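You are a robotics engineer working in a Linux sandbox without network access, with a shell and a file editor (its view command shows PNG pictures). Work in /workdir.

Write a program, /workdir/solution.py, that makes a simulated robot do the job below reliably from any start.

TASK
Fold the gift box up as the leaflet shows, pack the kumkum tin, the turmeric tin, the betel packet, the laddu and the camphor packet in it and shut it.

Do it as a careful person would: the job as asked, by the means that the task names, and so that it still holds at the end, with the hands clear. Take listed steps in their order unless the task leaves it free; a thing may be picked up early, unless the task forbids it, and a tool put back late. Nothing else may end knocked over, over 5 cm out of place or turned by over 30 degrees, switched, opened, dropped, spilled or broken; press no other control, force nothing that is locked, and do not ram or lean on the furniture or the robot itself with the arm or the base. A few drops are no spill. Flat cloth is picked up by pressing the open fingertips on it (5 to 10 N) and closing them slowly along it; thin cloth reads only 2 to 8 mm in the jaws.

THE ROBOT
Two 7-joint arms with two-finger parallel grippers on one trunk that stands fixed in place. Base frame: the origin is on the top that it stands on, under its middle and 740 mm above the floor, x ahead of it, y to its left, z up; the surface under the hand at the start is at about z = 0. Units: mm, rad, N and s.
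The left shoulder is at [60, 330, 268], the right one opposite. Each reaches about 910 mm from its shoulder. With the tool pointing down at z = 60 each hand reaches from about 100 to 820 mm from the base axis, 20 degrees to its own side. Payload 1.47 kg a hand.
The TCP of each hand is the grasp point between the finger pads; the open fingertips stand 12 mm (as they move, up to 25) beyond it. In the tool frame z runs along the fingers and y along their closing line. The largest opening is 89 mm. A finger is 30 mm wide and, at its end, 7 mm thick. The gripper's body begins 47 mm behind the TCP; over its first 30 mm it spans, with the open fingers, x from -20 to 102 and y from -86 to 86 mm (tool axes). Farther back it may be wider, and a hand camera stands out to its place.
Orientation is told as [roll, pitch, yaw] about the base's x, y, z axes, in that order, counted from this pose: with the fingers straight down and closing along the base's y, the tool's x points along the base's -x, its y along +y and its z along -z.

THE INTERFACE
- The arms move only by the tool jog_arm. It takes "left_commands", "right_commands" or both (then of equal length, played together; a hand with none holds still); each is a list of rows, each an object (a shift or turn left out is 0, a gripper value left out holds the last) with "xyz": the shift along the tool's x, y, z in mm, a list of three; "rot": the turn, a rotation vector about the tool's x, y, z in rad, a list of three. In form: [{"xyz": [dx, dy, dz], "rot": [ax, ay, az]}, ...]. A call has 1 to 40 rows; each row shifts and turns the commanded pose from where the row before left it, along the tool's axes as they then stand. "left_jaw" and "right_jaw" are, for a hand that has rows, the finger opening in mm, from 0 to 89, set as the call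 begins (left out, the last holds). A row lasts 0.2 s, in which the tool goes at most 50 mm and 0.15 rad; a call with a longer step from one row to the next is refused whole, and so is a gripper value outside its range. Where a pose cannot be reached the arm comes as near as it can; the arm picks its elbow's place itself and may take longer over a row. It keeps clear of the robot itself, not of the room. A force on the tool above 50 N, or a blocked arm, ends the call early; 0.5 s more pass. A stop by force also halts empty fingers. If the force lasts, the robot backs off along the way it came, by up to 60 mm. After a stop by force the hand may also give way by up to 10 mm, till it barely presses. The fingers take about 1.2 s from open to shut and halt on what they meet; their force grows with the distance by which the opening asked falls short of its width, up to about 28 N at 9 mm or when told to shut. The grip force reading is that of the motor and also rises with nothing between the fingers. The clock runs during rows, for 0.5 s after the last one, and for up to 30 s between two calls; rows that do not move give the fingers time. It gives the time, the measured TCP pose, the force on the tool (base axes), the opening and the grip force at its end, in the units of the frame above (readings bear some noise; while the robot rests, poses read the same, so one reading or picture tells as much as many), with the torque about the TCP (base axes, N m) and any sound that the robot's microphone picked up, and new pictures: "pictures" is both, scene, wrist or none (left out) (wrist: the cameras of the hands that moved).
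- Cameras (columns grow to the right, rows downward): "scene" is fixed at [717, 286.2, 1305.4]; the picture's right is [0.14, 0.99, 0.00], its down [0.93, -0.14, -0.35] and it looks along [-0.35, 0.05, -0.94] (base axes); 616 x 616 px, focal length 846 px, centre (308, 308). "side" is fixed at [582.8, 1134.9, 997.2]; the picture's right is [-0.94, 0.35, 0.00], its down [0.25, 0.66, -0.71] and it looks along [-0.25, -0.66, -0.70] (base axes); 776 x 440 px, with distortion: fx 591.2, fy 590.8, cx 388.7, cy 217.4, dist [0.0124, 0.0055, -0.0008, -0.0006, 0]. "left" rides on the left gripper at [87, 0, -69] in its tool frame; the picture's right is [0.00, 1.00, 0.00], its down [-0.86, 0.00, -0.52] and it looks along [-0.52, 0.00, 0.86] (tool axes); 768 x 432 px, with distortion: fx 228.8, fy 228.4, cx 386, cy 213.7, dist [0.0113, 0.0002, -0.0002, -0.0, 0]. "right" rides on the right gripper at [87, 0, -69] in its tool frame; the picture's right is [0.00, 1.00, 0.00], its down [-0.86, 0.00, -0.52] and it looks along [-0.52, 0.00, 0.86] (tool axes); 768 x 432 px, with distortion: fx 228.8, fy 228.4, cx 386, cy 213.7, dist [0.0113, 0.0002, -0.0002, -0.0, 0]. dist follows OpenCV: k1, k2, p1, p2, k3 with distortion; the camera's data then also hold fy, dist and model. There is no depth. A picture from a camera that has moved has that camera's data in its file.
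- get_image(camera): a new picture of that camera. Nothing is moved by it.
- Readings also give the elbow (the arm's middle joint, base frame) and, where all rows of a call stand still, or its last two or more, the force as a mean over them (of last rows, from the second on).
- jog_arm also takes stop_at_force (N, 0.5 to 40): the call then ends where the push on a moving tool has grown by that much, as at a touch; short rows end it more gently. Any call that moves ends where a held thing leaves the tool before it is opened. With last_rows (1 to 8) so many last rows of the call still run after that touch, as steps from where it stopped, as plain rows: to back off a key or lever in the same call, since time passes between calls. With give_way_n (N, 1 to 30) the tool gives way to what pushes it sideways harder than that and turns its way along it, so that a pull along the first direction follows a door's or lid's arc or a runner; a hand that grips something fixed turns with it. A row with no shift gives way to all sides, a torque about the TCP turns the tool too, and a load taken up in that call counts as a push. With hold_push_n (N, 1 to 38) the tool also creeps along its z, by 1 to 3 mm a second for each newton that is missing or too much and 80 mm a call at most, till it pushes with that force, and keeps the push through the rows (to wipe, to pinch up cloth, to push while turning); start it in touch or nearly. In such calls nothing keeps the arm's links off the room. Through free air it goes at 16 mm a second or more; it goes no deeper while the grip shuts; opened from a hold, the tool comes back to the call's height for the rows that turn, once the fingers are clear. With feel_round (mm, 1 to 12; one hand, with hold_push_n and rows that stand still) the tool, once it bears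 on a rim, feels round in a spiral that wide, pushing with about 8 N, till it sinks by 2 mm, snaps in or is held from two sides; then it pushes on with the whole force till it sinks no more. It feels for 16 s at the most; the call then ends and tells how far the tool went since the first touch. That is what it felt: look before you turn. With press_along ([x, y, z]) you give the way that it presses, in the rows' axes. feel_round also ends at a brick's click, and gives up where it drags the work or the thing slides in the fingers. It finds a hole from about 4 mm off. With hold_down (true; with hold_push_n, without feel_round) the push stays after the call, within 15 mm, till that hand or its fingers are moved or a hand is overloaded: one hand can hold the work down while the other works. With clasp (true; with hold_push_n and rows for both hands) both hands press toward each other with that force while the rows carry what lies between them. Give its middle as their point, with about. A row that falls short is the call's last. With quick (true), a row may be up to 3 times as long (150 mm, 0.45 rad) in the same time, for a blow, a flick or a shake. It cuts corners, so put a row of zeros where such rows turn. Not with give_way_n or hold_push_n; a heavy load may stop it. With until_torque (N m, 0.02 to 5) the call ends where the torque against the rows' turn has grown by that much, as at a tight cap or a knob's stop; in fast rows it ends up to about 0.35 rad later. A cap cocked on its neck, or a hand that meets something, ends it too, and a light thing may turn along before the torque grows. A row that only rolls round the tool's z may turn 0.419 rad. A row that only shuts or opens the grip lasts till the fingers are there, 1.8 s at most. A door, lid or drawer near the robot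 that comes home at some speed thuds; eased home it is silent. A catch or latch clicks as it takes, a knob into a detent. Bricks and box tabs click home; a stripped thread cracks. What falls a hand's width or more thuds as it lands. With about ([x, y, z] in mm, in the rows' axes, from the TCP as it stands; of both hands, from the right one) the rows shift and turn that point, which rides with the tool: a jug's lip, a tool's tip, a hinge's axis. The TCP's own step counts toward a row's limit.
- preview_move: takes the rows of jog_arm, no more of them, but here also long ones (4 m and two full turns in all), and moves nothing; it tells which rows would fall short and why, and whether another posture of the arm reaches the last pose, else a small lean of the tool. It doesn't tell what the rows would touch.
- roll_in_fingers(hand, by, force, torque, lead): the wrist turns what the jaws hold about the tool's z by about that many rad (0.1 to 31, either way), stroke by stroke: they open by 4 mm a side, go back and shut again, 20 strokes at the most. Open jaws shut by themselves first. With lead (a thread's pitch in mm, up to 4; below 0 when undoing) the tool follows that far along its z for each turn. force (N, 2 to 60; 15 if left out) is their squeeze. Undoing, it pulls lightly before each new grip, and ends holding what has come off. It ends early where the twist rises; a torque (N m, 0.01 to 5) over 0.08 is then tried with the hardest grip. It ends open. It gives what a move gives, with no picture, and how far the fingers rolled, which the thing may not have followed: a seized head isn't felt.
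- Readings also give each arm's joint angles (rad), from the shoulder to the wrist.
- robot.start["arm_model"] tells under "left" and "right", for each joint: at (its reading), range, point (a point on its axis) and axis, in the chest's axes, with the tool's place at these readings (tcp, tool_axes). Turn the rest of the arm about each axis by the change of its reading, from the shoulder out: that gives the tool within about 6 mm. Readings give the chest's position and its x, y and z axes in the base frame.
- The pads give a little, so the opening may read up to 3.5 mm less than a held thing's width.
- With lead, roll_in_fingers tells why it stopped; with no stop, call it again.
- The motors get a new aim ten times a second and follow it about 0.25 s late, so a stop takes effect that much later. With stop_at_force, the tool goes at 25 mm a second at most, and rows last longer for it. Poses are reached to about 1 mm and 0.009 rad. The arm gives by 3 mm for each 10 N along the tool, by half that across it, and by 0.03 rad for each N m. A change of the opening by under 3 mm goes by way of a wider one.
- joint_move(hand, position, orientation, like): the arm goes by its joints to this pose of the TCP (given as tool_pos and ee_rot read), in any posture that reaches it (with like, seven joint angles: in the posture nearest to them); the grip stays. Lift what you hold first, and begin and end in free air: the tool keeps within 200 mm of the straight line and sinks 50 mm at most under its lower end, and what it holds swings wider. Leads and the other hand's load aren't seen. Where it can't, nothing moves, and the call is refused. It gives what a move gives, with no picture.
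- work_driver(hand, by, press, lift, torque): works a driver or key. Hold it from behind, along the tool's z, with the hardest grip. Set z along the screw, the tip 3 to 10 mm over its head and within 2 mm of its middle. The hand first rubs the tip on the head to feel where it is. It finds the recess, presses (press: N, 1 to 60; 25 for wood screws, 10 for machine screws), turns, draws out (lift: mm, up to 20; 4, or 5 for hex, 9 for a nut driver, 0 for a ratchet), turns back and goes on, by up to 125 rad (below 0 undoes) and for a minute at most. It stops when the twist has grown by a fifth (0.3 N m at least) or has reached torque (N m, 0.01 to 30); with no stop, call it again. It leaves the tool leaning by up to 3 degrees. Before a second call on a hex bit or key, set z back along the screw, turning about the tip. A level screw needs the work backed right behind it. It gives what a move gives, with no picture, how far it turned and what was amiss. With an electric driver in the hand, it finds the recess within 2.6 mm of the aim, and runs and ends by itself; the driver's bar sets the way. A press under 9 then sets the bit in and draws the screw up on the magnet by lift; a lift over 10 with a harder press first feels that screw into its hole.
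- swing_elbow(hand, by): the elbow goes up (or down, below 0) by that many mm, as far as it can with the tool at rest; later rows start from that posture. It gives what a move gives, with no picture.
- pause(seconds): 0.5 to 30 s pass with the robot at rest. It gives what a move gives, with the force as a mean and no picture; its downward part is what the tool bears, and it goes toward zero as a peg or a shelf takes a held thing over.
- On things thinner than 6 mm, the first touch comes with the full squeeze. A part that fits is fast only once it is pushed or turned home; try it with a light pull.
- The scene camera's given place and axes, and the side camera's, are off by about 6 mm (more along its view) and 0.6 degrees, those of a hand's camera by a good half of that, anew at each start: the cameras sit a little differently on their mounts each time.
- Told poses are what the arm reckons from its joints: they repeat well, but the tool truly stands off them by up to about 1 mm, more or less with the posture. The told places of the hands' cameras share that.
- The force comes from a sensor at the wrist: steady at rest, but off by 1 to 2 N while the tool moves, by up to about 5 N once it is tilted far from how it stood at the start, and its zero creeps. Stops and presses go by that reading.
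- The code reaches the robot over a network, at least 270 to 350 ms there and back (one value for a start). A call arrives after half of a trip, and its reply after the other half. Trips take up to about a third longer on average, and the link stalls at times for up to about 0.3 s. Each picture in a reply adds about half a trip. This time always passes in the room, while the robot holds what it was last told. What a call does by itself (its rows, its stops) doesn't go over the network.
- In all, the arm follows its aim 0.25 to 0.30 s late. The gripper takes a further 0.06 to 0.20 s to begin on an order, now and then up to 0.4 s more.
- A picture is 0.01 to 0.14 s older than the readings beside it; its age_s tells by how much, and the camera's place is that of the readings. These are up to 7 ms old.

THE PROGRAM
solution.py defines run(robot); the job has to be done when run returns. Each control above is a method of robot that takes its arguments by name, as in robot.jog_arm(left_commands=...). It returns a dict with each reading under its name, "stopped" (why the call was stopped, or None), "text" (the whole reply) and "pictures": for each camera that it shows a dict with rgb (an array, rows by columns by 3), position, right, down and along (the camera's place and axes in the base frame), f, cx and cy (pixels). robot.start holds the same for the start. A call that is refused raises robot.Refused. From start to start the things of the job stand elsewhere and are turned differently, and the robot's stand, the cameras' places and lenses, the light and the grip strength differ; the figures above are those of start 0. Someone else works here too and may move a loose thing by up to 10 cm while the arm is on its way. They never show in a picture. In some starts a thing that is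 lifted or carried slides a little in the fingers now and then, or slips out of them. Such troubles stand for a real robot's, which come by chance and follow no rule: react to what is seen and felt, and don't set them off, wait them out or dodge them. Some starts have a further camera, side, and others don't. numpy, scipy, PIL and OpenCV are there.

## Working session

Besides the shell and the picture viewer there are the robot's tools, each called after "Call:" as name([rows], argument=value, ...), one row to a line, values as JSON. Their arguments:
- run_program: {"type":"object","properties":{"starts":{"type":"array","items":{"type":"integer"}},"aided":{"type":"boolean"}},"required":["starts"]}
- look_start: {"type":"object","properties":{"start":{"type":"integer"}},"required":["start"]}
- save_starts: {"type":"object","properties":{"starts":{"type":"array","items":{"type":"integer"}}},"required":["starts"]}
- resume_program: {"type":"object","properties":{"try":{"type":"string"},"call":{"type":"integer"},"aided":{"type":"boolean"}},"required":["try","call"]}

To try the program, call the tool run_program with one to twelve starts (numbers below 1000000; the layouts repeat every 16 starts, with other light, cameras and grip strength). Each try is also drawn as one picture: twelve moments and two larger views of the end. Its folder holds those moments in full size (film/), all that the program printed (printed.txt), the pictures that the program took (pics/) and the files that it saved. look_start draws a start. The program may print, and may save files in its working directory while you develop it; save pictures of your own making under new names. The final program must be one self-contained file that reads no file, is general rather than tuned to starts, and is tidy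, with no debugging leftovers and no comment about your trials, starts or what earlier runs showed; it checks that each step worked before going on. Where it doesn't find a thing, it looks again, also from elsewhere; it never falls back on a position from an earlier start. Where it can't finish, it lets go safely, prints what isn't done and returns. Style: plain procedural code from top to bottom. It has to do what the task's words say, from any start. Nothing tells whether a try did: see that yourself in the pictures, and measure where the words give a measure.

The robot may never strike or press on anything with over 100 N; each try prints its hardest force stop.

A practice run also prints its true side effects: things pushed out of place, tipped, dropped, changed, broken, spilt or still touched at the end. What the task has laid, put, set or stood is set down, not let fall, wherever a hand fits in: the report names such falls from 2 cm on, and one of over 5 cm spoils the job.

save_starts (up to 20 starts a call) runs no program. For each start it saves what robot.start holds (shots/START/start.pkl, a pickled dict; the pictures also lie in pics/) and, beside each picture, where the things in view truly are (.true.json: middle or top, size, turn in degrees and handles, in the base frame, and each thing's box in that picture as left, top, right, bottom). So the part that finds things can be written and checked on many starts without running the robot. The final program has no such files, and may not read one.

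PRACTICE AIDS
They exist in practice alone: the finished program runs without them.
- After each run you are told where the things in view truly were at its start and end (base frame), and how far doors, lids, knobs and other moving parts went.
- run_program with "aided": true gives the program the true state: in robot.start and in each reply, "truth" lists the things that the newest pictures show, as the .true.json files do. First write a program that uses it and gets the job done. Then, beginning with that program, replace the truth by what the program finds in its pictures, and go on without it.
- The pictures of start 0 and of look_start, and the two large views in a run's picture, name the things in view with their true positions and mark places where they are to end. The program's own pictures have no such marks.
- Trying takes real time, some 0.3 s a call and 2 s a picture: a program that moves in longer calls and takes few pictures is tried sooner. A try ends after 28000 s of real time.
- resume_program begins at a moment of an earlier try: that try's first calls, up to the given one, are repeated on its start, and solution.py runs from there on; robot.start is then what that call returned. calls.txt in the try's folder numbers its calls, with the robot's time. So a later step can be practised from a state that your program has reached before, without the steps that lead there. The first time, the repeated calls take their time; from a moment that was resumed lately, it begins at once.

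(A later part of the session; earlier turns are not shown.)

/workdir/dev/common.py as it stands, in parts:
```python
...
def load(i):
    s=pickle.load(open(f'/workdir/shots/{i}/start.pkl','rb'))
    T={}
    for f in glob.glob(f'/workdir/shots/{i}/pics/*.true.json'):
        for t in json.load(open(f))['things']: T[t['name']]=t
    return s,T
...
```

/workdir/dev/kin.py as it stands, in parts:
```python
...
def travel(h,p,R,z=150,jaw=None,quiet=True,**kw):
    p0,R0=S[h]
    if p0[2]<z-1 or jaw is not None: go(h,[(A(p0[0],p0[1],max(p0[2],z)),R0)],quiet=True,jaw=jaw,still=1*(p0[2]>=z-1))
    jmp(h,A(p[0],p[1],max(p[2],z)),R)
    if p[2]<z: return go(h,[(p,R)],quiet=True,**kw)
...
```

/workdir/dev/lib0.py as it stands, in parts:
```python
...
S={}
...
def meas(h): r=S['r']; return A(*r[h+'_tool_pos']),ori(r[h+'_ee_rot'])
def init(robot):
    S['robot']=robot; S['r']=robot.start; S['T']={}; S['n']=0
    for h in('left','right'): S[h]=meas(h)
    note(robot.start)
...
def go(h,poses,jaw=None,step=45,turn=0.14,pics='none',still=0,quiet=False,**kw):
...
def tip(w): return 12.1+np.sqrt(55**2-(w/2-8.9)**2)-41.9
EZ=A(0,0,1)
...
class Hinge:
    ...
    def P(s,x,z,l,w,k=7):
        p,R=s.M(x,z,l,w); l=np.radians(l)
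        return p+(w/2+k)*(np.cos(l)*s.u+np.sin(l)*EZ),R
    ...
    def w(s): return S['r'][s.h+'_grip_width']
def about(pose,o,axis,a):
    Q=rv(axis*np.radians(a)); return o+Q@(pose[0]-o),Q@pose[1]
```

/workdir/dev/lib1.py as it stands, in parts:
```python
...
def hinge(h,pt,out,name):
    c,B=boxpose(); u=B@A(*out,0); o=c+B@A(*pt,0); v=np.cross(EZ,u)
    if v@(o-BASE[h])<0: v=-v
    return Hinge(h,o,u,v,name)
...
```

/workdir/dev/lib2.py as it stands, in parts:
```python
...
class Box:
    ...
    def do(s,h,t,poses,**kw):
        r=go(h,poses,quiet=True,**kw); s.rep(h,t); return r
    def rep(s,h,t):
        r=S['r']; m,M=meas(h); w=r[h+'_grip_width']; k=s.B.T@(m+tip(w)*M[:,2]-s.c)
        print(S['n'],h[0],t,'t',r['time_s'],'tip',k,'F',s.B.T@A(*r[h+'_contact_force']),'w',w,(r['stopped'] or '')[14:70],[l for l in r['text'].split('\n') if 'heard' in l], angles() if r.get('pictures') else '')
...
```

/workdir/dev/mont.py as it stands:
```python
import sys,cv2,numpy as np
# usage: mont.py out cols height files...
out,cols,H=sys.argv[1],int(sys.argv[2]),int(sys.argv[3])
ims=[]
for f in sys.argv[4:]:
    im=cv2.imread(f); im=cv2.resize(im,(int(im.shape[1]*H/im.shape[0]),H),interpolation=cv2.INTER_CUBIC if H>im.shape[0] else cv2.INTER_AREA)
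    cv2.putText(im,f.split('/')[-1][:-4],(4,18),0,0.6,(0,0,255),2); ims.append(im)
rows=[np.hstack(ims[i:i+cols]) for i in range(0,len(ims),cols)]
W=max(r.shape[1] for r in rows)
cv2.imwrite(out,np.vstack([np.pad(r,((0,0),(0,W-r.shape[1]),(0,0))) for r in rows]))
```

```bash
cd /workdir; for f in e44 e45 e46 e47 e48 e49 common; do echo "#### $f"; cat dev/$f.py; done
```

```text
#### e44
def run(robot):
    init(robot)
    o=Box(A(225,-50,0),-110); b=Box(A(270,-60,0),-110); L,R='left','right'
    travel(L,*Box(A(350,130,0),-110)((0,0,250),(-1,0,0)),jaw=0,z=260)
    b.do(R,'shift',[o((50,-60.5,23),(1,0,0),10),b((50,-60.5,23),(1,0,0),10),b((50,-60.5,20),(1,0,0),10)],step=25)
    b.do(R,'open',[],jaw=36,still=2)
    sn,cs,K,Lid,Fa,lam=closing(b,L,R)
    def C(a,gap=0): return K(64+169*cs(a)+2+gap-22*sn(20),1.5+169*sn(a)-22*cs(20),20)
    travel(R,*C(42,20),jaw=0,z=230); b.rep(R,'behind')
    travel(L,*Fa(-72,40,25),z=150); b.do(L,'stop',[Fa(-66,40,25)])
    b.do(R,'c70',[C(a) for a in np.linspace(42,70,6)],pics='scene')
    b.do(R,'c92',[K(64+r*cs(a)+1.5,1.5+r*sn(a),20) for a,r in zip(np.linspace(72,92,6),np.linspace(146,110,6))],pics='scene')
    b.do(R,'l62',[Lid(l,s) for l,s in zip(np.linspace(82,62,4),np.linspace(57,54,4))],pics='both')
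    b.do(R,'l48',[Lid(l,52) for l in np.linspace(58,48,4)],pics='both'); print(lam())
    b.do(R,'l38',[Lid(l,52) for l in np.linspace(45,38,3)],pics='both'); print(lam())
    b.do(R,'l30',[Lid(l,52) for l in np.linspace(35,27,3)],pics='both'); print(lam())
    b.do(L,'out',[Fa(-100,45,25),Fa(-100,80)],pics='both')
    snap('side')
#### e45
def run(robot):
    init(robot); snap('left')
    b=Box(); g=Box(A(285,-65,0),-110); L,R='left','right'
    cam=(-1,0,0)
    travel(L,*b((-50,-60.5,20),cam,10),jaw=40,z=120,quiet=True)
    b.do(L,'pinch',[],jaw=0,still=2)
    p0=g((-50,-60.5,20),cam,10)
    g.do(L,'move',[b((-50,-60.5,23),cam,10)]+sweep(L,b((-50,-60.5,23),cam,10),g((-50,-60.5,23),cam,10))+[p0],step=25,turn=0.1)
    b=g
    b.do(L,'pitch',[b.turn(p0,(0,64,0),(-1,0,0),a) for a in np.linspace(0,55,8)],turn=0.149,still=5)
    b.do(L,'back',[b.turn(p0,(0,64,0),(-1,0,0),a) for a in np.linspace(55,0,8)],turn=0.149,pics='scene')
    w=50; th0=max(S['T']['gift box back wall']['now'],9)
    def E(d,over,gap=0):
        t=np.radians(d); return b((58,64+211*np.cos(t)+gap-w/2,1.5+211*np.sin(t)-over),(1,0,0),w)
    travel(R,*E(th0,30,12),jaw=w,z=200,quiet=True); b.rep(R,'at')
    b.do(R,'up98',[E(d,np.interp(d,[th0,60],[30,20]),-1) for d in np.linspace(th0,98,16)],still=3)
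    b.do(R,'deep',[E(90,22),E(90,52)],pics='none')
    b.do(R,'pinch',[b((58,64,212.5-55),(1,0,0),3)],jaw=0,still=5,step=5,pics='scene')
    b.do(L,'open',[],jaw=36,still=2)
    wing(L,b,-1,mode=1)
    travel(L,*b((-58,64,212.5-55),cam,3),jaw=36,z=275,quiet=True); b.rep(L,'at')
    b.do(L,'pinch',[],jaw=0,still=3)
    b.do(R,'open',[],jaw=30,still=2)
    b.do(R,'up',[b((58,64,250),(1,0,0),3)])
    wing(R,b,1)
    travel(R,*b((50,-72,20),(1,0,0),50),jaw=50,z=260); b.rep(R,'at')
    b.do(R,'pinch',[b((50,-60.5,20),(1,0,0),10)],jaw=0,still=2,step=3)
    b.do(L,'open',[],jaw=14,still=2)
    p0=b((-58,64,212.5-33),cam,3)
    b.do(L,'up',[p0]); b.do(L,'pinch',[],jaw=0,still=2)
    def F(y,z,l):
        p,Q=b.turn(p0,(0,64,170.5),(1,0,0),l); return p+b.B@A(0,y-64,z-170.5),Q
    def G(th,l): t=np.radians(th); return F(64+169*np.cos(t),1.5+169*np.sin(t),l)
    b.do(L,'low',[G(t,l) for t,l in zip(np.linspace(90,25,8),np.linspace(0,15,8))])
    b.do(L,'roll',[G(t,l) for t,l in zip(np.linspace(25,22,5),np.linspace(15,48,5))],still=5)
    b.do(L,'back',[G(t,l) for t,l in zip(np.linspace(22,45,6),np.linspace(48,15,6))])
    b.do(L,'open',[],jaw=30,still=2)
    p,Q=S[L]
    b.do(L,'off',[(p-Q[:,2]*60,Q),(p-Q[:,2]*60+EZ*60,Q)],pics='both')
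    travel(L,*Box(A(350,150,0),-110)((0,0,250),(-1,0,0)),jaw=0,z=260)
    b.do(R,'open',[],jaw=36,still=2)
    sn,cs,K,Lid,Fa,lam=closing(b,L,R)
    def C(a,gap=0): return K(64+169*cs(a)+2+gap-22*sn(20),1.5+169*sn(a)-22*cs(20),20)
    travel(R,*C(42,20),jaw=0,z=230); b.rep(R,'behind')
    travel(L,*Fa(-72,40,22),z=150); b.do(L,'stop',[Fa(-66,40,22)])
    b.do(R,'c70',[C(a) for a in np.linspace(42,70,6)])
    b.do(R,'c92',[K(64+r*cs(a)+1.5,1.5+r*sn(a),20) for a,r in zip(np.linspace(72,92,6),np.linspace(146,110,6))])
    b.do(R,'l62',[Lid(l,s) for l,s in zip(np.linspace(82,62,4),np.linspace(57,54,4))],pics='both')
    b.do(R,'l48',[Lid(l,52) for l in np.linspace(58,48,4)],pics='both'); print(lam())
    b.do(R,'l38',[Lid(l,52) for l in np.linspace(45,38,3)],pics='both'); print(lam())
    b.do(R,'l30',[Lid(l,52) for l in np.linspace(35,27,3)],pics='both'); print(lam())
    snap('side')
#### e46
def run(robot):
    init(robot)
    b=Box(A(285,-65,0),-110); L,R='left','right'
    wing(L,b,-1,mode=1,tops=((160,1),(160,20),(170,2),(170,20),(180,20)))
#### e47
def run(robot):
    init(robot)
    b=Box(A(285,-65,0),-110); L,R='left','right'; cam=(-1,0,0)
    travel(L,*b((-58,64,212.5-55),cam,3),jaw=36,z=275,quiet=True); b.rep(L,'at')
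    b.do(L,'pinch',[],jaw=0,still=3)
    b.do(R,'open',[],jaw=30,still=2)
    b.do(R,'up',[b((58,64,250),(1,0,0),3)])
    wing(R,b,1,tops=((170,12),))
    travel(R,*b((50,-72,20),(1,0,0),50),jaw=50,z=260); b.rep(R,'at')
    b.do(R,'pinch',[b((50,-60.5,20),(1,0,0),10)],jaw=0,still=2,step=3)
    b.do(L,'open',[],jaw=14,still=2)
    p0=b((-58,64,212.5-33),cam,3)
    b.do(L,'up',[p0]); b.do(L,'pinch',[],jaw=0,still=2)
    def F(y,z,l):
        p,Q=b.turn(p0,(0,64,170.5),(1,0,0),l); return p+b.B@A(0,y-64,z-170.5),Q
    def G(th,l): t=np.radians(th); return F(64+169*np.cos(t),1.5+169*np.sin(t),l)
    b.do(L,'low',[G(t,l) for t,l in zip(np.linspace(90,25,8),np.linspace(0,15,8))])
    b.do(L,'roll',[G(t,l) for t,l in zip(np.linspace(25,22,5),np.linspace(15,48,5))],still=5)
    b.do(L,'back',[G(t,l) for t,l in zip(np.linspace(22,45,6),np.linspace(48,15,6))])
    b.do(L,'open',[],jaw=30,still=2)
    p,Q=S[L]
    b.do(L,'off',[(p-Q[:,2]*60,Q),(p-Q[:,2]*60+EZ*60,Q)],pics='both')
    travel(L,*Box(A(350,150,0),-110)((0,0,250),(-1,0,0)),jaw=0,z=260)
    b.do(R,'open',[],jaw=36,still=2)
    sn,cs,K,Lid,Fa,lam=closing(b,L,R)
    def C(a,gap=0): return K(64+169*cs(a)+2+gap-22*sn(20),1.5+169*sn(a)-22*cs(20),20)
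    travel(R,*C(42,20),jaw=0,z=230); b.rep(R,'behind')
    travel(L,*Fa(-72,40,22),z=150); b.do(L,'stop',[Fa(-66,40,22)])
    b.do(R,'c70',[C(a) for a in np.linspace(42,70,6)])
    b.do(R,'c92',[K(64+r*cs(a)+1.5,1.5+r*sn(a),20) for a,r in zip(np.linspace(72,92,6),np.linspace(146,110,6))])
    b.do(R,'l62',[Lid(l,s) for l,s in zip(np.linspace(82,62,4),np.linspace(57,54,4))])
    b.do(R,'l48',[Lid(l,52) for l in np.linspace(58,48,4)],pics='both'); print(lam())
    b.do(R,'l38',[Lid(l,52) for l in np.linspace(45,38,3)],pics='both'); print(lam())
    b.do(R,'l30',[Lid(l,52) for l in np.linspace(35,27,3)],pics='both'); print(lam())
    b.do(L,'out',[Fa(-88,48,15),Fa(-92,80)],pics='both')
    snap('side')
#### e48
def run(robot):
    init(robot)
    b=Box(A(283,-66,0),-110); L,R='left','right'
    sn,cs,K,Lid,Fa,lam=closing(b,L,R)
    def T(a,over=13): return Fa(-39+ -42*cs(a)-1.5*sn(a),110.5-42*sn(a)-over)
    b.do(L,'t29',[T(29)],pics='none')
    b.do(L,'t50',[T(a) for a in (36,43,50)],pics='both'); b.rep(R,'B'); print(lam())
    b.do(L,'t76',[T(a,12) for a in (58,66,72,77)],pics='both'); b.rep(R,'B'); print(lam())
    b.do(R,'l22',[Lid(l,52) for l in (25,21)],pics='both'); print(lam()); b.rep(L,'A')
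    b.do(R,'l16',[Lid(l,52) for l in (18,15)],pics='both'); print(lam()); b.rep(L,'A')
    b.do(L,'away',[Fa(-75,62),Fa(-90,140)],pics='both'); print(lam())
    b.do(R,'l5',[Lid(l,52) for l in (10,5)],pics='scene'); print(lam())
    b.do(R,'l-4',[Lid(l,52) for l in (0,-4)],pics='scene'); print(lam())
    b.do(R,'up',[Lid(l,52) for l in (5,15,30)],still=10,pics='both'); print(lam())
    snap('side')
#### e49
def pass1(H,L,inset,dep,ang,turn,close):
    h=H.h; w0=L+5+inset; l0=-np.degrees(2.0/w0); x0=-inset-7
    travel(h,*H.P(x0,11,l0,w0),jaw=w0,quiet=True,z=110)
    go(h,[H.P(x0,-6,l0,w0)],step=1,stop_at_force=3,quiet=True)
    z0=(meas(h)[0]-H.P(x0,0,l0,w0)[0])[2]
    go(h,[H.P(x0,z0-dep+1.5,l0,w0)],quiet=True); f0=S['r'][h+'_contact_force'][2]
    go(h,[H.P(x0+3,z0-dep,l0,w0-7)],jaw=w0-close,still=2,quiet=True); w=H.w(); f1=S['r'][h+'_contact_force'][2]; g1=S['r'][h+'_gripper_force']
    x1=x0+(w0-w)/2
    r=go(h,[H.P(x1,z0-dep,l,w) for l in np.linspace(l0,ang,1+int(np.ceil(np.radians(ang-l0)/turn)))[1:]],turn=0.15,still=3,quiet=True,pics='wrist')
    a1=S['T']['gift box '+H.name]['now']; f2=r[h+'_contact_force'][2]; g2=r[h+'_gripper_force']; w2=H.w(); st=(r['stopped'] or '')[14:50]
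    go(h,[H.M(L/2,40,10,w0)],jaw=w0,pics='wrist',quiet=True)
    print('RESULT',inset,dep,ang,turn,close,'| z0 %.1f F %.0f %.0f %.0f gf %.0f %.0f w %.1f %.1f'%(z0,f0,f1,f2,g1,g2,w0-w,w0-w2),'| peak',a1,'rest',S['T']['gift box '+H.name]['now'],st)
def run(robot):
    init(robot)
    rng=np.random.default_rng(int(abs(robot.start['pictures']['scene']['position'][0])*10))
    c,B=boxpose()
    for pt,out,name in (((101.6,0),(1,0),'right side'),((-101.6,0),(-1,0),'left side')):
        p=c+B@A(pt[0]*1.2,0,0); h='left' if p[1]>0 else 'right'
        if abs(c[1])<200:
            o='right' if h=='left' else 'left'; s=SIDE[o]; travel(o,A(330,s*380,300),rz(np.pi)@DOWN,z=250)
        pass1(hinge(h,pt,out,name),51.4,rng.choice([15,28]),rng.choice([3.,4.5]),rng.choice([18,24]),rng.choice([0.08,0.149]),12)
        go(h,[(S[h][0]+EZ*80,S[h][1])],quiet=True)
#### common
import json,pickle,glob
import numpy as np, cv2
def load(i):
    s=pickle.load(open(f'/workdir/shots/{i}/start.pkl','rb'))
    T={}
    for f in glob.glob(f'/workdir/shots/{i}/pics/*.true.json'):
        for t in json.load(open(f))['things']: T[t['name']]=t
    return s,T
def proj(p,P):
    P=np.asarray(P,float)-np.array(p['position'])
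    z=P@np.array(p['along']); x=P@np.array(p['right'])/z; y=P@np.array(p['down'])/z
    d=p.get('dist')
    if d is not None:
        r2=x*x+y*y; k=1+d[0]*r2+d[1]*r2**2+d[4]*r2**3
        x,y=x*k+2*d[2]*x*y+d[3]*(r2+2*x*x), y*k+d[2]*(r2+2*y*y)+2*d[3]*x*y
    return np.stack([p['cx']+p['f']*x,p['cy']+p.get('fy',p['f'])*y],-1)
def rect(p,o,u,v,ur,vr,res):
    U,V=np.meshgrid(np.arange(ur[0],ur[1],res),np.arange(vr[0],vr[1],res if vr[1]>vr[0] else -res))
    P=np.array(o)+U[...,None]*np.array(u)+V[...,None]*np.array(v)
    q=proj(p,P).astype(np.float32)
    return cv2.remap(p['rgb'],q[...,0],q[...,1],cv2.INTER_CUBIC)
def save(n,im): cv2.imwrite(n,im[...,::-1])
def loadpic(f):
    p=json.load(open(f[:-4]+'.json')); p['rgb']=cv2.imread(f)[...,::-1].copy(); return p
```

```bash
cd /workdir; for f in e33 e34 e35 e36 e37 ; do echo "#### $f"; cat dev/$f.py; done; ls runs | tail -40 | tr '\n' ' '
```

```text
#### e33
def run(robot):
    init(robot); snap('right')
    do,K=front4('left',60)
    do('top180',[K(-52,54,0,1)],pics='none')
    for x,z,l in ((-29.5,41.4,0),(-21,30.4,5),(-13,26,10),(-4,25,12),(3,25,12),(9,25,12),(14,24,12),(14,18,12),(14,12,12)):
        do('%d,%d'%(x,z),[K(x,z,l,-1)],step=5)
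    print(S['r']['text'])
    do('off',[K(-35,30),K(-40,110)],step=20)
    print(S['r']['right_contact_force'])
    snap('scene','right')
#### e34
def run(robot):
    init(robot); snap('right')
    do,K=front4('left',60)
    do('in',[K(x,z,l,-1) for x,z,l in ((-27,54,0),(-24,46,0),(-22,36,3),(-20,27,6),(-17,21,9),(-12,22,12))],step=6)
    do('off',[K(-35,30),K(-40,125)],step=20)
    H,O=squeeze('left')
    print(S['r']['text'])
    H.do('open',[O(8,8,26)],jaw=26,still=3)
    snap('scene','right')
#### e35
def run(robot):
    init(robot); snap('left','right')
    c,B=boxpose(); u=B@A(0,-1,0)
    p,R=S['right']
    go('right',[(p+EZ*70,R)],jaw=0)
    S['right']=meas('right')
    H=Hinge('right',c+B@A(-50,-64,0),u,B@A(-1,0,0),'front wall,wall top,inner wall,left front ear,right front ear,left side,right side')
    travel('right',*H.M(-3.5,64,0,0),z=100); H.rep('at')
    H.do('touch',[H.M(-3.5,45,0,0)],step=1,stop_at_force=3)
    for k in range(7):
        r=H.do('press',[(S['right'][0]-EZ*2,S['right'][1])],still=1)
        print([l for l in r['text'].split('\n') if not l.startswith(('left','right','chest','time'))], r['left_contact_force'],r['left_grip_width'])
        if r['right_contact_force'][2]>36: break
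    r=go('left',[],jaw=7,still=4,pics='wrist'); H.rep('loose')
    r=go('left',[],jaw=12,still=4,pics='wrist'); H.rep('loose')
    H.do('up',[H.M(-3.5,90,0,0)])
    r=go('left',[],jaw=30,still=4,pics='wrist'); H.rep('open')
    snap('scene','right')
#### e36
def run(robot):
    init(robot); snap('left','right')
    h='left'; xw=60
    c,B=boxpose(); u=B@A(0,-1,0); H=Hinge(h,c+B@A(xw,-64,0),u,B@A(np.sign(xw),0,0),'front wall,wall top,inner wall,left front ear,right front ear,left side,right side')
    def O(x,z,w,l=0): a=np.radians(l); return H.M(x-w/2*np.cos(a),z-w/2*np.sin(a),l,w)
    def txt(): print([l for l in S['r']['text'].split('\n') if not l.startswith(('left_','right_','chest','time'))])
    H.do('shut',[O(1.5,8,12)],jaw=0,still=3,step=4); txt()
    for k in range(3): H.do('wait',[],still=4); txt()
    H.do('drag',[O(1.5,4,12)],still=3,step=2); txt()
    H.do('open',[O(8,8,26)],jaw=26,still=3); txt()
    H.do('up',[O(8,90,26)]); txt()
    snap('scene','right')
#### e37
def run(robot):
    init(robot); snap('left','right')
    def txt(): print([l for l in S['r']['text'].split('\n') if not l.startswith(('left_','right_','chest','time','left joints'))])
    p,R=S['right']
    go('right',[(p+EZ*130,R)]); txt()
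    S['right']=meas('right'); travel('right',*PARK['right'],z=200)
    h='left'; xw=0
    c,B=boxpose(); u=B@A(0,-1,0); H=Hinge(h,c+B@A(xw,-64,0),u,B@A(1,0,0),'front wall,wall top,inner wall,left front ear,right front ear,left side,right side')
    go(h,[H.M(-6,75,0,0)],jaw=0,still=4)
    H.do('touch',[H.M(-6,45,0,0)],step=1,stop_at_force=3); txt()
    for k in range(7):
        r=H.do('press',[(S[h][0]-EZ*3,S[h][1])],still=3); txt()
        if r[h+'_contact_force'][2]>36: break
    H.do('up',[H.M(-6,100,0,0)]); txt()
    snap('scene')
046_start6 047_start6 048_start6 049_start6 050_start6 051_start6 052_start6 053_start6 054_start6 055_start22 055_start38 055_start54 055_start6 056_start6 057_start6 058_start6 059_start6 060_start6 061_start6 062_start6 063_start6 064_start6 065_start6 066_start6 067_start6 068_start6 069_start6 070_start6 071_start10 071_start19 071_start22 071_start25 071_start26 071_start3 071_start35 071_start38 071_start41 071_start42 071_start6 071_start9 
```

```bash
cd /workdir; for f in e18 e19 e20 e21 e22 e23 e24 e38 e39; do echo "#### $f"; cat dev/$f.py; done; cat runs/031_start6/printed.txt | cut -c1-220 | head -80
```

```text
#### e18
def run(robot):
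    init(robot); snap('right')
    shift('right',-1,A(285,-70,0),144)
    ear('right',-1,1)
    ear('right',1,1)
    ear('right',1,-1)
    snap('scene')
#### e19
def run(robot):
    init(robot); snap('right')
    shift('right',-1,A(300,-90,0),165)
    hold('right',(-28,40),(-1,0))
    front1('left')
    snap('scene','right')
#### e20
def run(robot):
    init(robot); snap('right')
    pitch('right',-1,-1,50)
    snap('scene')
#### e21
def front2(h,xw=57,L=109,th0=24):
    c,B=boxpose(); H=Hinge(h,c+B@A(xw,-64,0),B@A(0,-1,0),B@A(np.sign(xw),0,0),'front wall,wall top,inner wall')
    def K(x,z): return H.M(x+7,z,0,0)
    travel(h,*K(L+8,22),jaw=0,quiet=True,z=140)
    def Q(d):
        t=np.radians(d); return K(L*np.cos(t)+1.5*np.sin(t),1.5+L*np.sin(t)-24)
    H.do('at',[Q(th0)],step=10)
    for a,b in ((25,45),(45,70),(70,90)):
        H.do('th%d'%b,[Q(d) for d in np.arange(a+5,b+1,5)])
    def T(d,r=32):
        t=np.radians(d); return K(-3.5*(d-90)/90+r*np.cos(t)+1.5*np.sin(t),52.5+3.5*np.sin(t)+r*np.sin(t)-1.5*np.cos(t))
    for a,b in ((90,120),(120,150),(150,180)):
        H.do('top%d'%b,[T(d) for d in np.arange(a+10,b+1,10)])
    return H
def run(robot):
    init(robot); snap('scene')
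    hold('right',(-28,40),(-1,0))
    H=front2('left')
    snap('scene','side')
#### e22
def run(robot):
    init(robot); snap('right')
    overbend('right',(-101.6,0),(-1,0),'left side',58)
    overbend('right',(101.6,0),(1,0),'right side',55)
    snap('scene')
#### e23
def run(robot):
    init(robot); snap('right')
    ear('right',-1,-1)
    shift('right',-1,A(285,-70,0),144)
    ear('right',-1,1)
    ear('right',1,1)
    ear('right',1,-1)
    shift('right',-1,A(300,-90,0),165)
    pitch('right',-1,-1,50)
    hold('right',(-28,40),(-1,0))
    H=front2('left')
    snap('scene','right')
#### e24
def run(robot):
    init(robot); snap('right')
    hold('right',(-35,35),(0,1))
    H=front2('left')
    print(S['r']['right_contact_force'])
    for w,x in ((14,-23),(28,-17),(42,-10)):
        H.do('w%d'%w,[H.M(x,54,0,w)],jaw=w,still=1)
    for z in (46,38,30,22,14):
        H.do('z%d'%z,[H.M(-14,z,0,42)],still=0)
    H.do('shut',[H.M(-4,14,0,12)],jaw=0,still=5,step=3)
    H.do('open',[],jaw=40,still=2)
    H.do('up',[H.M(-4,110,0,40)])
    snap('scene','right')
#### e38
def run(robot):
    init(robot); snap('left')
    move('left',A(200,70,0),180)
    travel('left',*PARK['left'],z=200); snap('scene')
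    a=('right',(-97,190),(-1,0),'left lid wing,lid,back wall')
    stage1(hinge(*a),43,0,(-8,-9,-10,-11),(4,8,12,16)); stage23(hinge(*a),43,55)
    a=('right',(0,233),(0,1),'lid flap,lid,back wall')
    H=hinge(*a); H.v=A(1,0,0)
    stage1(H,42,62,(-8,-9,-10,-11),(4,8,12,16))
    H=hinge(*a); H.v=A(1,0,0); stage23(H,42,20)
    snap('scene')
#### e39
def pass1(H,L,inset,N,piv,ang):
    h=H.h; w0=L+5+inset; l0=-np.degrees(2.0/w0); ax=np.cross(H.u,EZ)
    def I(x,z,l,w): return H.P(x,z,l,w,0)
    travel(h,*I(-inset,10,l0,w0),jaw=w0,quiet=True,z=100)
    H.do('touch',[I(-inset,-6,l0,w0)],step=1,stop_at_force=3,pics='none')
    H.do('press',[],still=5,hold_push_n=N,pics='none')
    H.do('pinch',[],jaw=w0-12,still=7,hold_push_n=N,pics='none')
    p0=(S[h][0]-EZ*N*0.0,S[h][1])
    H.do('tilt',[about(p0,H.o+piv*H.u+1.5*EZ,ax,a) for a in np.linspace(0,ang,5)[1:]],turn=0.149,pics='wrist')
    H.do('free',[H.M(L/2,40,10,w0)],jaw=w0,pics='wrist')
    print('RESULT',H.name,inset,N,piv,ang,S['T']['gift box '+H.name]['now'])
def run(robot):
    init(robot)
    k=int(abs(robot.start['pictures']['scene']['position'][0])*10)%4
    V=[(17,12,0,30),(30,12,-15,26),(17,20,0,30),(17,8,4,30)]
    for j,(pt,out,name,L) in enumerate((((101.6,0),(1,0),'right side',51.4),((-101.6,0),(-1,0),'left side',51.4),((97,190),(1,0),'right lid wing',43))):
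        pass1(hinge('left',pt,out,name),L,*V[(k+j)%4])
1    box [257.0, -17.0, 2.0] yaw 144.0 tilt 0 | bw=0 fw=2 iw=2 lbe=-0 lfe=-1 llw=1 ls=76 rs=74 wt=2
3 pinch tipmid 0.3 17.5 lean 0.0 w 2.7 gf 25.1 F 0.0 0.0 M -0.10  [258.0, -17.0, 2.0] 1 [89.8] []
4 over tipmid -15.8 12.6 lean 55.9 w 3.9 gf 25.1 F -2.5 9.7 M -1.33  [255.0, -13.0, 2.0] 0 [143.5] []
5 back tipmid -0.1 18.2 lean -0.1 w 2.7 gf 25.0 F -0.0 0.3 M -0.02  [257.0, -17.0, 3.0] 0 [89.8] []
6 open tipmid -0.0 18.9 lean 0.0 w 40.2 gf 0.1 F 0.5 0.2 M -0.09  [257.0, -17.0, 3.0] 0 [84.2] []
7 up tipmid 0.1 111.1 lean 0.0 w 40.2 gf 0.0 F -0.4 0.1 M 0.06  [257.0, -17.0, 3.0] 0 [84.2] []
9 pinch tipmid -0.0 18.7 lean 0.0 w 2.7 gf 24.9 F -0.6 0.4 M -0.01  [257.0, -17.0, 2.0] 1 [89.8] []
10 over tipmid -14.0 12.1 lean 54.6 w 3.1 gf 24.8 F -3.1 2.5 M -0.15  [257.0, -19.0, 2.0] 0 [143.6] []
11 back tipmid -0.1 18.5 lean -0.1 w 2.7 gf 24.8 F -0.1 0.0 M 0.00  [256.0, -19.0, 3.0] 1 [90.5] []
12 open tipmid -0.0 19.1 lean 0.0 w 40.2 gf 0.2 F -0.1 0.0 M 0.03  [256.0, -19.0, 2.0] 0 [84.1] []
13 up tipmid -0.1 111.2 lean -0.0 w 40.2 gf 0.2 F -0.2 -0.1 M 0.03  [256.0, -19.0, 2.0] 0 [84.1] []
14    box [256.0, -19.0, 2.0] yaw 144.0 tilt 0 | bw=-0 fw=2 iw=2 ls=84 rbe=-4 rfe=-4 rlw=0 rs=84 wt=2
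```

```bash
cd /workdir; python3 dev/mont.py /tmp/m.png 4 400 $(for i in 0 1 2 3 4 5 6 7 8 9 10 11 12 13 14 15; do ls shots/$i/pics/*scene.png | head -1; done); ls shots/0/pics; python3 -c "
import pickle
s=pickle.load(open('shots/0/start.pkl','rb')); print(s.keys()); print(s['arm_model']['left']); print({k:(v if k!='rgb' else v.shape) for k,v in s['pictures']['left'].items()})"
```

```text
000_left.json
000_left.png
000_left.true.json
000_right.json
000_right.png
000_right.true.json
000_scene.json
000_scene.png
000_scene.true.json
000_side.json
000_side.png
000_side.true.json
dict_keys(['stopped', 'text', 'time_s', 'left_tool_pos', 'left_ee_rot', 'left_contact_force', 'left_moment', 'left_grip_width', 'left_gripper_force', 'left_joint angles', 'left_elbow', 'right_tool_pos', 'right_ee_rot', 'right_contact_force', 'right_moment', 'right_grip_width', 'right_gripper_force', 'right_joint angles', 'right_elbow', 'chest position', 'chest axes', 'pictures', 'arm_model'])
{'at': [-1.01997, -0.52988, 0.46112, 2.14693, 0.22654, 1.48091, 2.50507], 'range': [[-3.05433, 3.05433], [-2.02458, 2.05949], [-3.05433, 3.05433], [-0.05236, 3.15905], [-3.05433, 3.05433], [-1.65806, 3.10669], [-3.05433, 3.05433]], 'point': [[60.0, 330.0, 0.0], [60.0, 330.0, 0.0], [-17.5, 203.8, 252.9], [23.6, 226.1, 276.6], [313.9, 418.7, 320.8], [313.9, 418.7, 320.8], [374.9, 463.9, 223.8]], 'axis': [[0.0, 0.0, -1.0], [-0.8521, 0.5233, 0.0], [0.2645, 0.4307, -0.8629], [-0.5623, 0.7958, 0.2249], [-0.8012, -0.5916, 0.0904], [-0.5939, 0.8045, 0.0012], [0.0012, -0.0006, 1.0]], 'slides': [False, False, False, False, False, False, False], 'tcp': [374.8, 464.0, 74.0], 'tool_axes': [[-1.0, 0.0006, 0.0012], [0.0006, 1.0, 0.0006], [-0.0012, 0.0006, -1.0]]}
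{'position': array([288.3, 464.1, 412.4]), 'right': array([9.e-04, 1.e+00, 1.e-04]), 'down': array([ 0.8559, -0.0009,  0.5171]), 'along': array([ 5.171e-01, -4.000e-04, -8.559e-01]), 'f': 228.8, 'cx': 386.0, 'cy': 213.7, 'fy': 228.4, 'dist': array([ 0.0113,  0.0002, -0.0002, -0.    ,  0.    ]), 'model': 'radial', 'age_s': 0.024, 'rgb': (432, 768, 3)}
```

View /tmp/m.png

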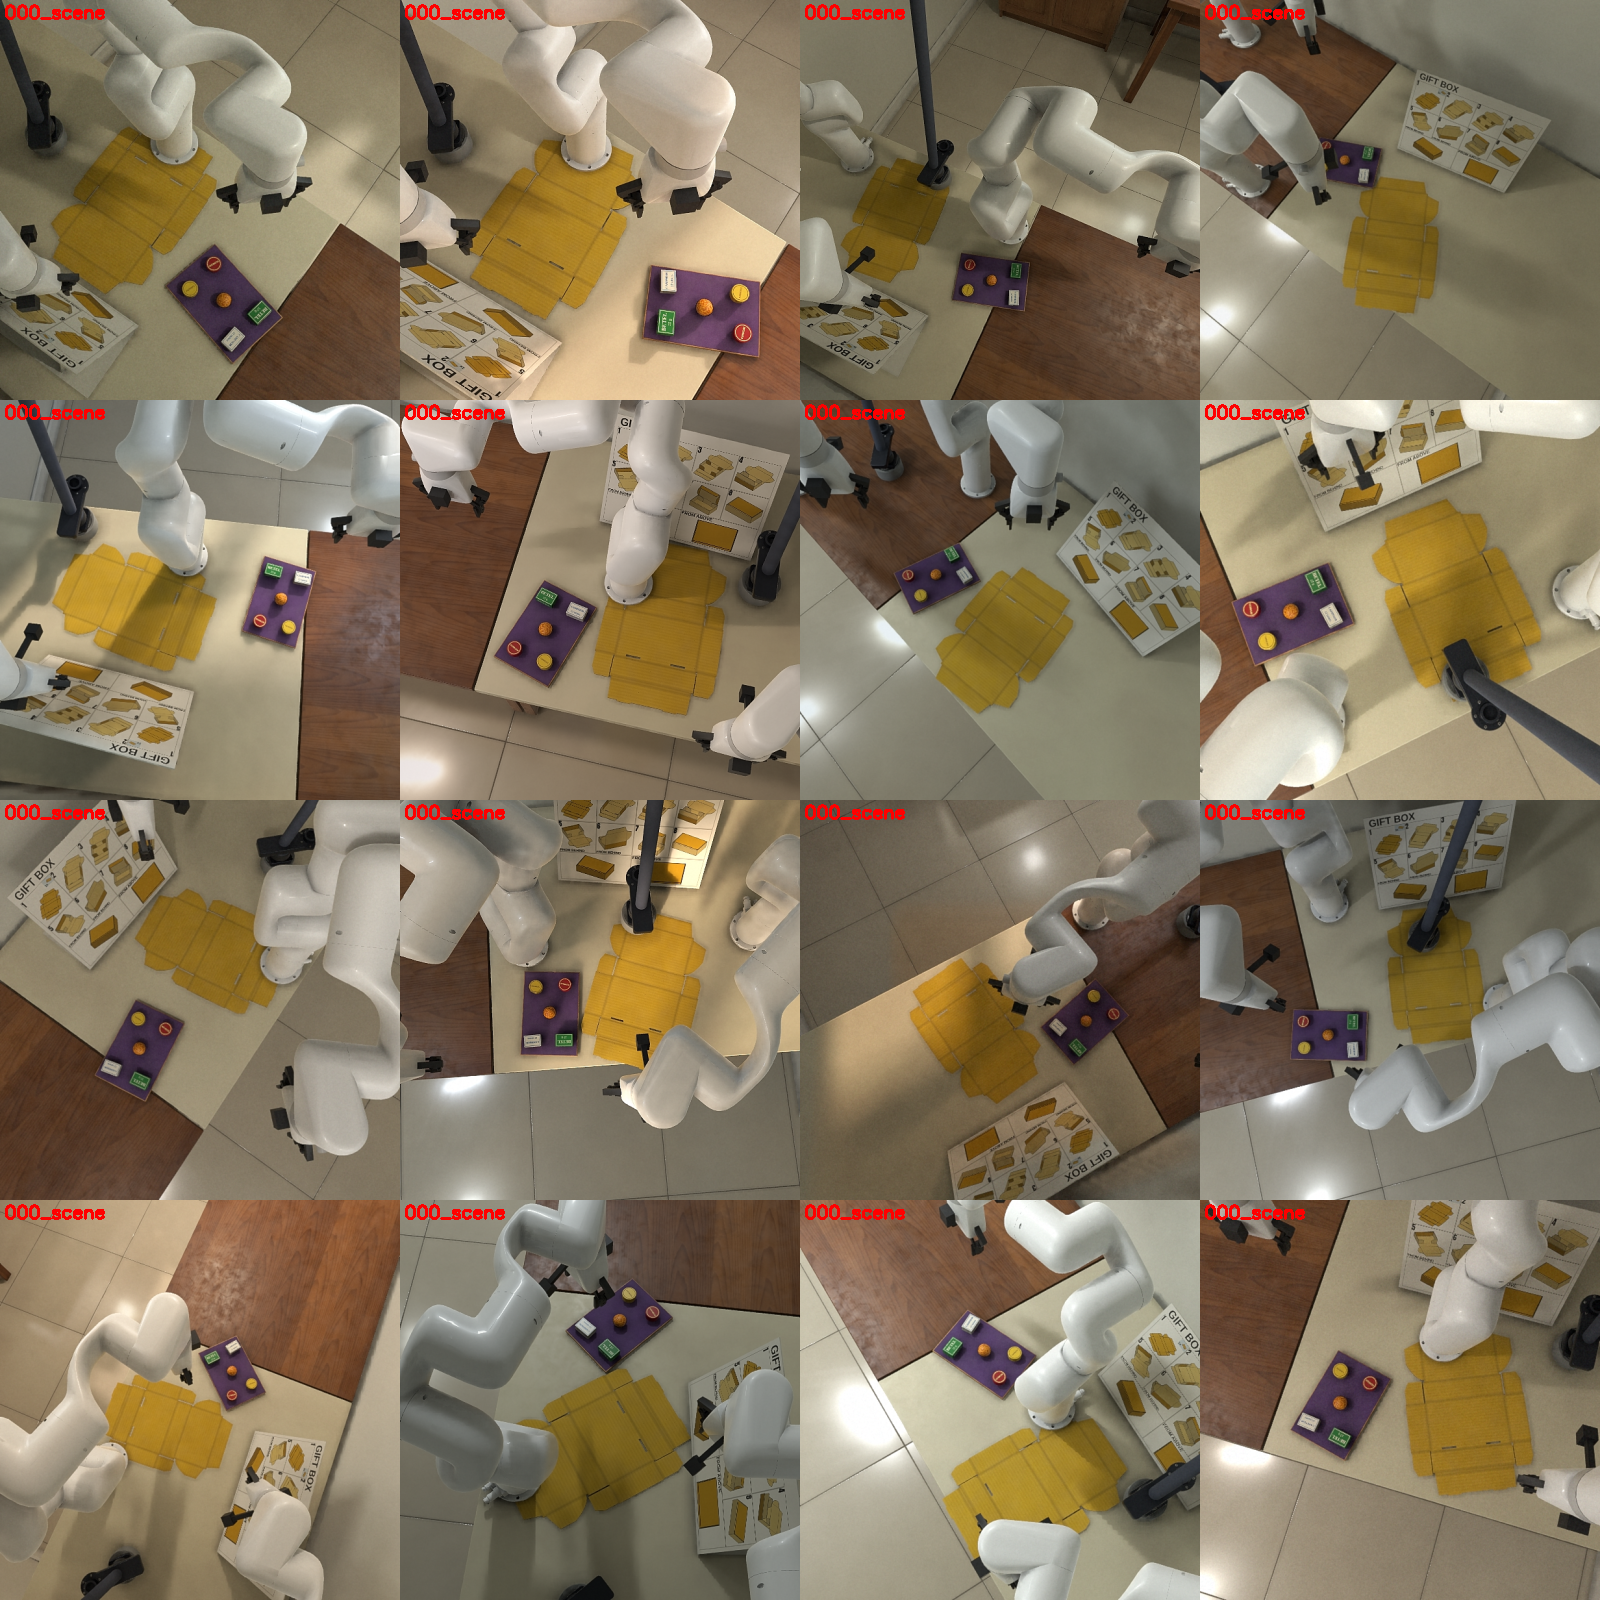

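```bash
cd /workdir; grep -B2 -A1 "tilt tipmid" runs/0{0,1,2}*/printed.txt | cut -c6-200 | tail -60; echo; cat runs/055_start6/printed.txt | cut -c1-190 | head -24; grep RESULT runs/055*/printed.txt; grep -h RESULT runs/071*/printed.txt | head -12
```

```text
026_start6/printed.txt-7 press tipmid 8.2 1.2 lean -0.6 w 90.1 gf 2.4 F -5.6 17.2 M -0.48  [265.0, -19.0, 2.0] 0 [0.7] []
026_start6/printed.txt-8 pinch tipmid 10.3 2.1 lean -1.2 w 81.9 gf 22.0 F 4.3 20.3 M -0.84  [265.0, -19.0, 2.0] 0 [1.6] []
026_start6/printed.txt:9 tilt tipmid 5.0 7.3 lean 15.9 w 73.7 gf 1.1 F -2.2 4.2 M 0.05  [259.0, -16.0, 2.0] 0 [8.0] []
026_start6/printed.txt-10 free tipmid 11.7 18.2 lean 11.9 w 88.9 gf 0.0 F -1.0 0.3 M 0.13  [259.0, -17.0, 3.0] 1 [8.0] []

2 touch tipmid 19.3 2.3 lean -1.6 w 72.9 gf 0.5 F 0.9 1.1 M -0.07  11 (left hand): the force on the tool changed [587.0, 462.0, 2.0] 0 [0.0] []
3 press tipmid 17.4 1.2 lean -1.1 w 76.8 gf 8.7 F 2.0 18.8 M 0.46  [587.0, 462.0, 2.0] 0 [0.0] []
4 pinch tipmid 18.2 1.8 lean -2.1 w 65.5 gf 14.2 F 4.8 18.9 M -0.12  [587.0, 461.0, 2.0] 0 [0.1] []
5 tilt tipmid 11.9 5.8 lean 24.8 w 62.8 gf 0.1 F 1.0 2.9 M -0.04  4 (left hand): the held thing left the tool;  [584.0, 460.0, 2.0] 0 [3.2] []
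6 free tipmid 26.8 39.0 lean 10.1 w 73.7 gf 0.1 F 0.0 0.4 M 0.01  [583.0, 460.0, 2.0] 0 [3.2] []
RESULT right side 17 20 0 30 3.2
8 touch tipmid 19.1 2.4 lean -1.7 w 74.1 gf 0.0 F -0.4 0.9 M -0.04  9 (left hand): the force on the tool changed  [583.0, 460.0, 2.0] 0 [0.1] []
9 press tipmid 19.9 1.9 lean -1.8 w 74.9 gf 3.0 F -0.9 7.3 M -0.29  [584.0, 461.0, 2.0] 0 [0.1] []
10 pinch tipmid 20.9 2.2 lean -1.4 w 64.0 gf 6.8 F 0.4 8.0 M -0.31  [585.0, 461.0, 2.0] 0 [0.9] []
11 tilt tipmid 19.9 7.4 lean 9.2 w 62.0 gf 0.8 F 0.2 -0.9 M -0.05  3 (left hand): the held thing left the tool;  [590.0, 464.0, 2.0] 0 [0.6] []
12 free tipmid 26.3 40.5 lean 10.0 w 73.7 gf 0.1 F 0.2 -0.3 M -0.02  [590.0, 464.0, 2.0] 0 [0.6] []
RESULT left side 17 8 4 30 0.6
14 touch tipmid 13.8 2.4 lean -1.8 w 64.4 gf 0.2 F 0.1 0.4 M -0.03  10 (left hand): the force on the tool changed [590.0, 464.0, 2.0] 0 [0.1] []
15 press tipmid 11.9 1.6 lean -1.7 w 65.9 gf 4.3 F 1.8 12.4 M 0.16  [590.0, 464.0, 2.0] 0 [0.1] []
16 pinch tipmid 13.6 2.0 lean -2.4 w 56.2 gf 7.9 F 2.7 10.6 M -0.09  [590.0, 464.0, 2.0] 0 [0.2] []
17 tilt tipmid 5.7 7.9 lean 25.6 w 53.8 gf 0.1 F 0.7 2.3 M 0.02  4 (left hand): the held thing left the tool;  [586.0, 461.0, 2.0] 0 [6.0] []
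18 free tipmid 21.3 39.0 lean 10.3 w 64.7 gf 0.1 F 0.0 -0.1 M 0.00  [586.0, 462.0, 2.0] 0 [6.0] []
RESULT right lid wing 17 12 0 30 6.0
runs/055_start22/printed.txt:RESULT right side 17 12 0 30 0.3
runs/055_start22/printed.txt:RESULT left side 30 12 -15 26 0.4
runs/055_start22/printed.txt:RESULT right lid wing 17 20 0 30 6.1
runs/055_start38/printed.txt:RESULT right side 17 8 4 30 0.2
runs/055_start38/printed.txt:RESULT left side 17 12 0 30 0.4
runs/055_start38/printed.txt:RESULT right lid wing 30 12 -15 26 0.1
runs/055_start54/printed.txt:RESULT right side 17 20 0 30 3.3
runs/055_start54/printed.txt:RESULT left side 17 8 4 30 1.0
runs/055_start54/printed.txt:RESULT right lid wing 17 12 0 30 7.9
runs/055_start6/printed.txt:RESULT right side 17 20 0 30 3.2
runs/055_start6/printed.txt:RESULT left side 17 8 4 30 0.6
runs/055_start6/printed.txt:RESULT right lid wing 17 12 0 30 6.0
RESULT 28 3.0 24 0.149 12 | z0 2.8 F 3 5 1 gf 5 0 w 11.1 8.8 | peak 0.9 rest 0.9  3 (right hand): the held thing left
RESULT 15 4.5 18 0.08 12 | z0 2.7 F 6 10 1 gf 9 1 w 9.8 12.9 | peak 0.0 rest 0.0  6 (right hand): the held thing left
RESULT 15 3.0 24 0.08 12 | z0 3.3 F 2 5 2 gf 3 1 w 10.6 11.8 | peak 0.1 rest 0.1  3 (right hand): the held thing left
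RESULT 15 4.5 18 0.149 12 | z0 3.2 F 4 10 2 gf 8 0 w 8.3 12.2 | peak 0.0 rest 0.0  4 (right hand): the held thing left
RESULT 15 4.5 24 0.08 12 | z0 3.0 F 4 0 3 gf 0 0 w 10.2 12.2 | peak 0.5 rest 0.5 
RESULT 15 3.0 18 0.149 12 | z0 2.7 F 3 5 4 gf 5 0 w 12.2 11.8 | peak 1.3 rest 1.3  1 (left hand): the held thing left 
RESULT 28 3.0 18 0.08 12 | z0 3.5 F 4 8 2 gf 9 0 w 8.1 11.9 | peak 0.0 rest 0.0  5 (left hand): the held thing left 
RESULT 15 4.5 18 0.149 12 | z0 3.3 F 6 11 2 gf 9 0 w 8.3 12.6 | peak 0.0 rest 0.0  5 (right hand): the held thing left
RESULT 28 3.0 24 0.08 12 | z0 4.0 F 3 0 2 gf 0 1 w 8.8 12.4 | peak 1.2 rest 1.2 
RESULT 15 4.5 24 0.08 12 | z0 3.8 F 4 11 1 gf 7 1 w 10.2 -0.6 | peak 0.2 rest 0.2  4 (right hand): the held thing left
RESULT 15 3.0 18 0.08 12 | z0 3.7 F 3 6 2 gf 4 0 w 11.0 12.2 | peak 1.3 rest 1.3  4 (right hand): the held thing left
RESULT 28 4.5 24 0.08 12 | z0 3.7 F 4 10 1 gf 6 0 w 9.6 12.4 | peak 0.0 rest 0.0  4 (right hand): the held thing left
```

```bash
cd /workdir; cat > dev/e50.py <<'E'
def pass1(H,L,inset,N,deficit,ang,turn,piv=7):
    h=H.h; w0=L+4+inset; l0=-np.degrees(2.0/w0); ax=np.cross(H.u,EZ)
    print('---',H.name,inset,N,deficit,ang,turn)
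    travel(h,*H.P(-inset-7,10,l0,w0),jaw=w0,quiet=True,z=100)
    go(h,[],still=6,hold_push_n=N,quiet=True); H.rep('press')
    go(h,[],jaw=w0-4-deficit,still=6,hold_push_n=N,quiet=True); H.rep('pinch')
    m,M=meas(h); w=H.w(); n=M[:,1]*np.sign(M[:,1]@H.u); o=m+tip(w)*M[:,2]-(w/2+piv)*n
    for k in range(3):
        p0=meas(h); S[h]=p0
        H.do('tilt',[about(p0,o,ax,a) for a in np.linspace(0,ang/3,4)[1:]],turn=turn,hold_push_n=N,still=1)
        if S['r'][h+'_gripper_force']<1.5: break
    go(h,[H.M(L/2,40,10,w0)],jaw=w0,pics='wrist',quiet=True)
    print('RESULT',S['T']['gift box '+H.name]['now'])
    go(h,[(S[h][0]+EZ*60,S[h][1])],quiet=True)
def run(robot):
    init(robot)
    V=[(15,18,5,30,0.05),(28,18,5,30,0.05),(15,26,7,30,0.05),(15,12,3,30,0.05)]
    for j,(pt,out,name,L) in enumerate((((101.6,0),(1,0),'right side',51.4),((-101.6,0),(-1,0),'left side',51.4),((97,190),(1,0),'right lid wing',43),((-97,190),(-1,0),'left lid wing',43))):
        pass1(hinge('left',pt,out,name),L,*V[j])
E
cat dev/lib0.py dev/lib1.py dev/lib2.py dev/kin.py dev/e50.py > solution.py
```

```text
(no output)
```

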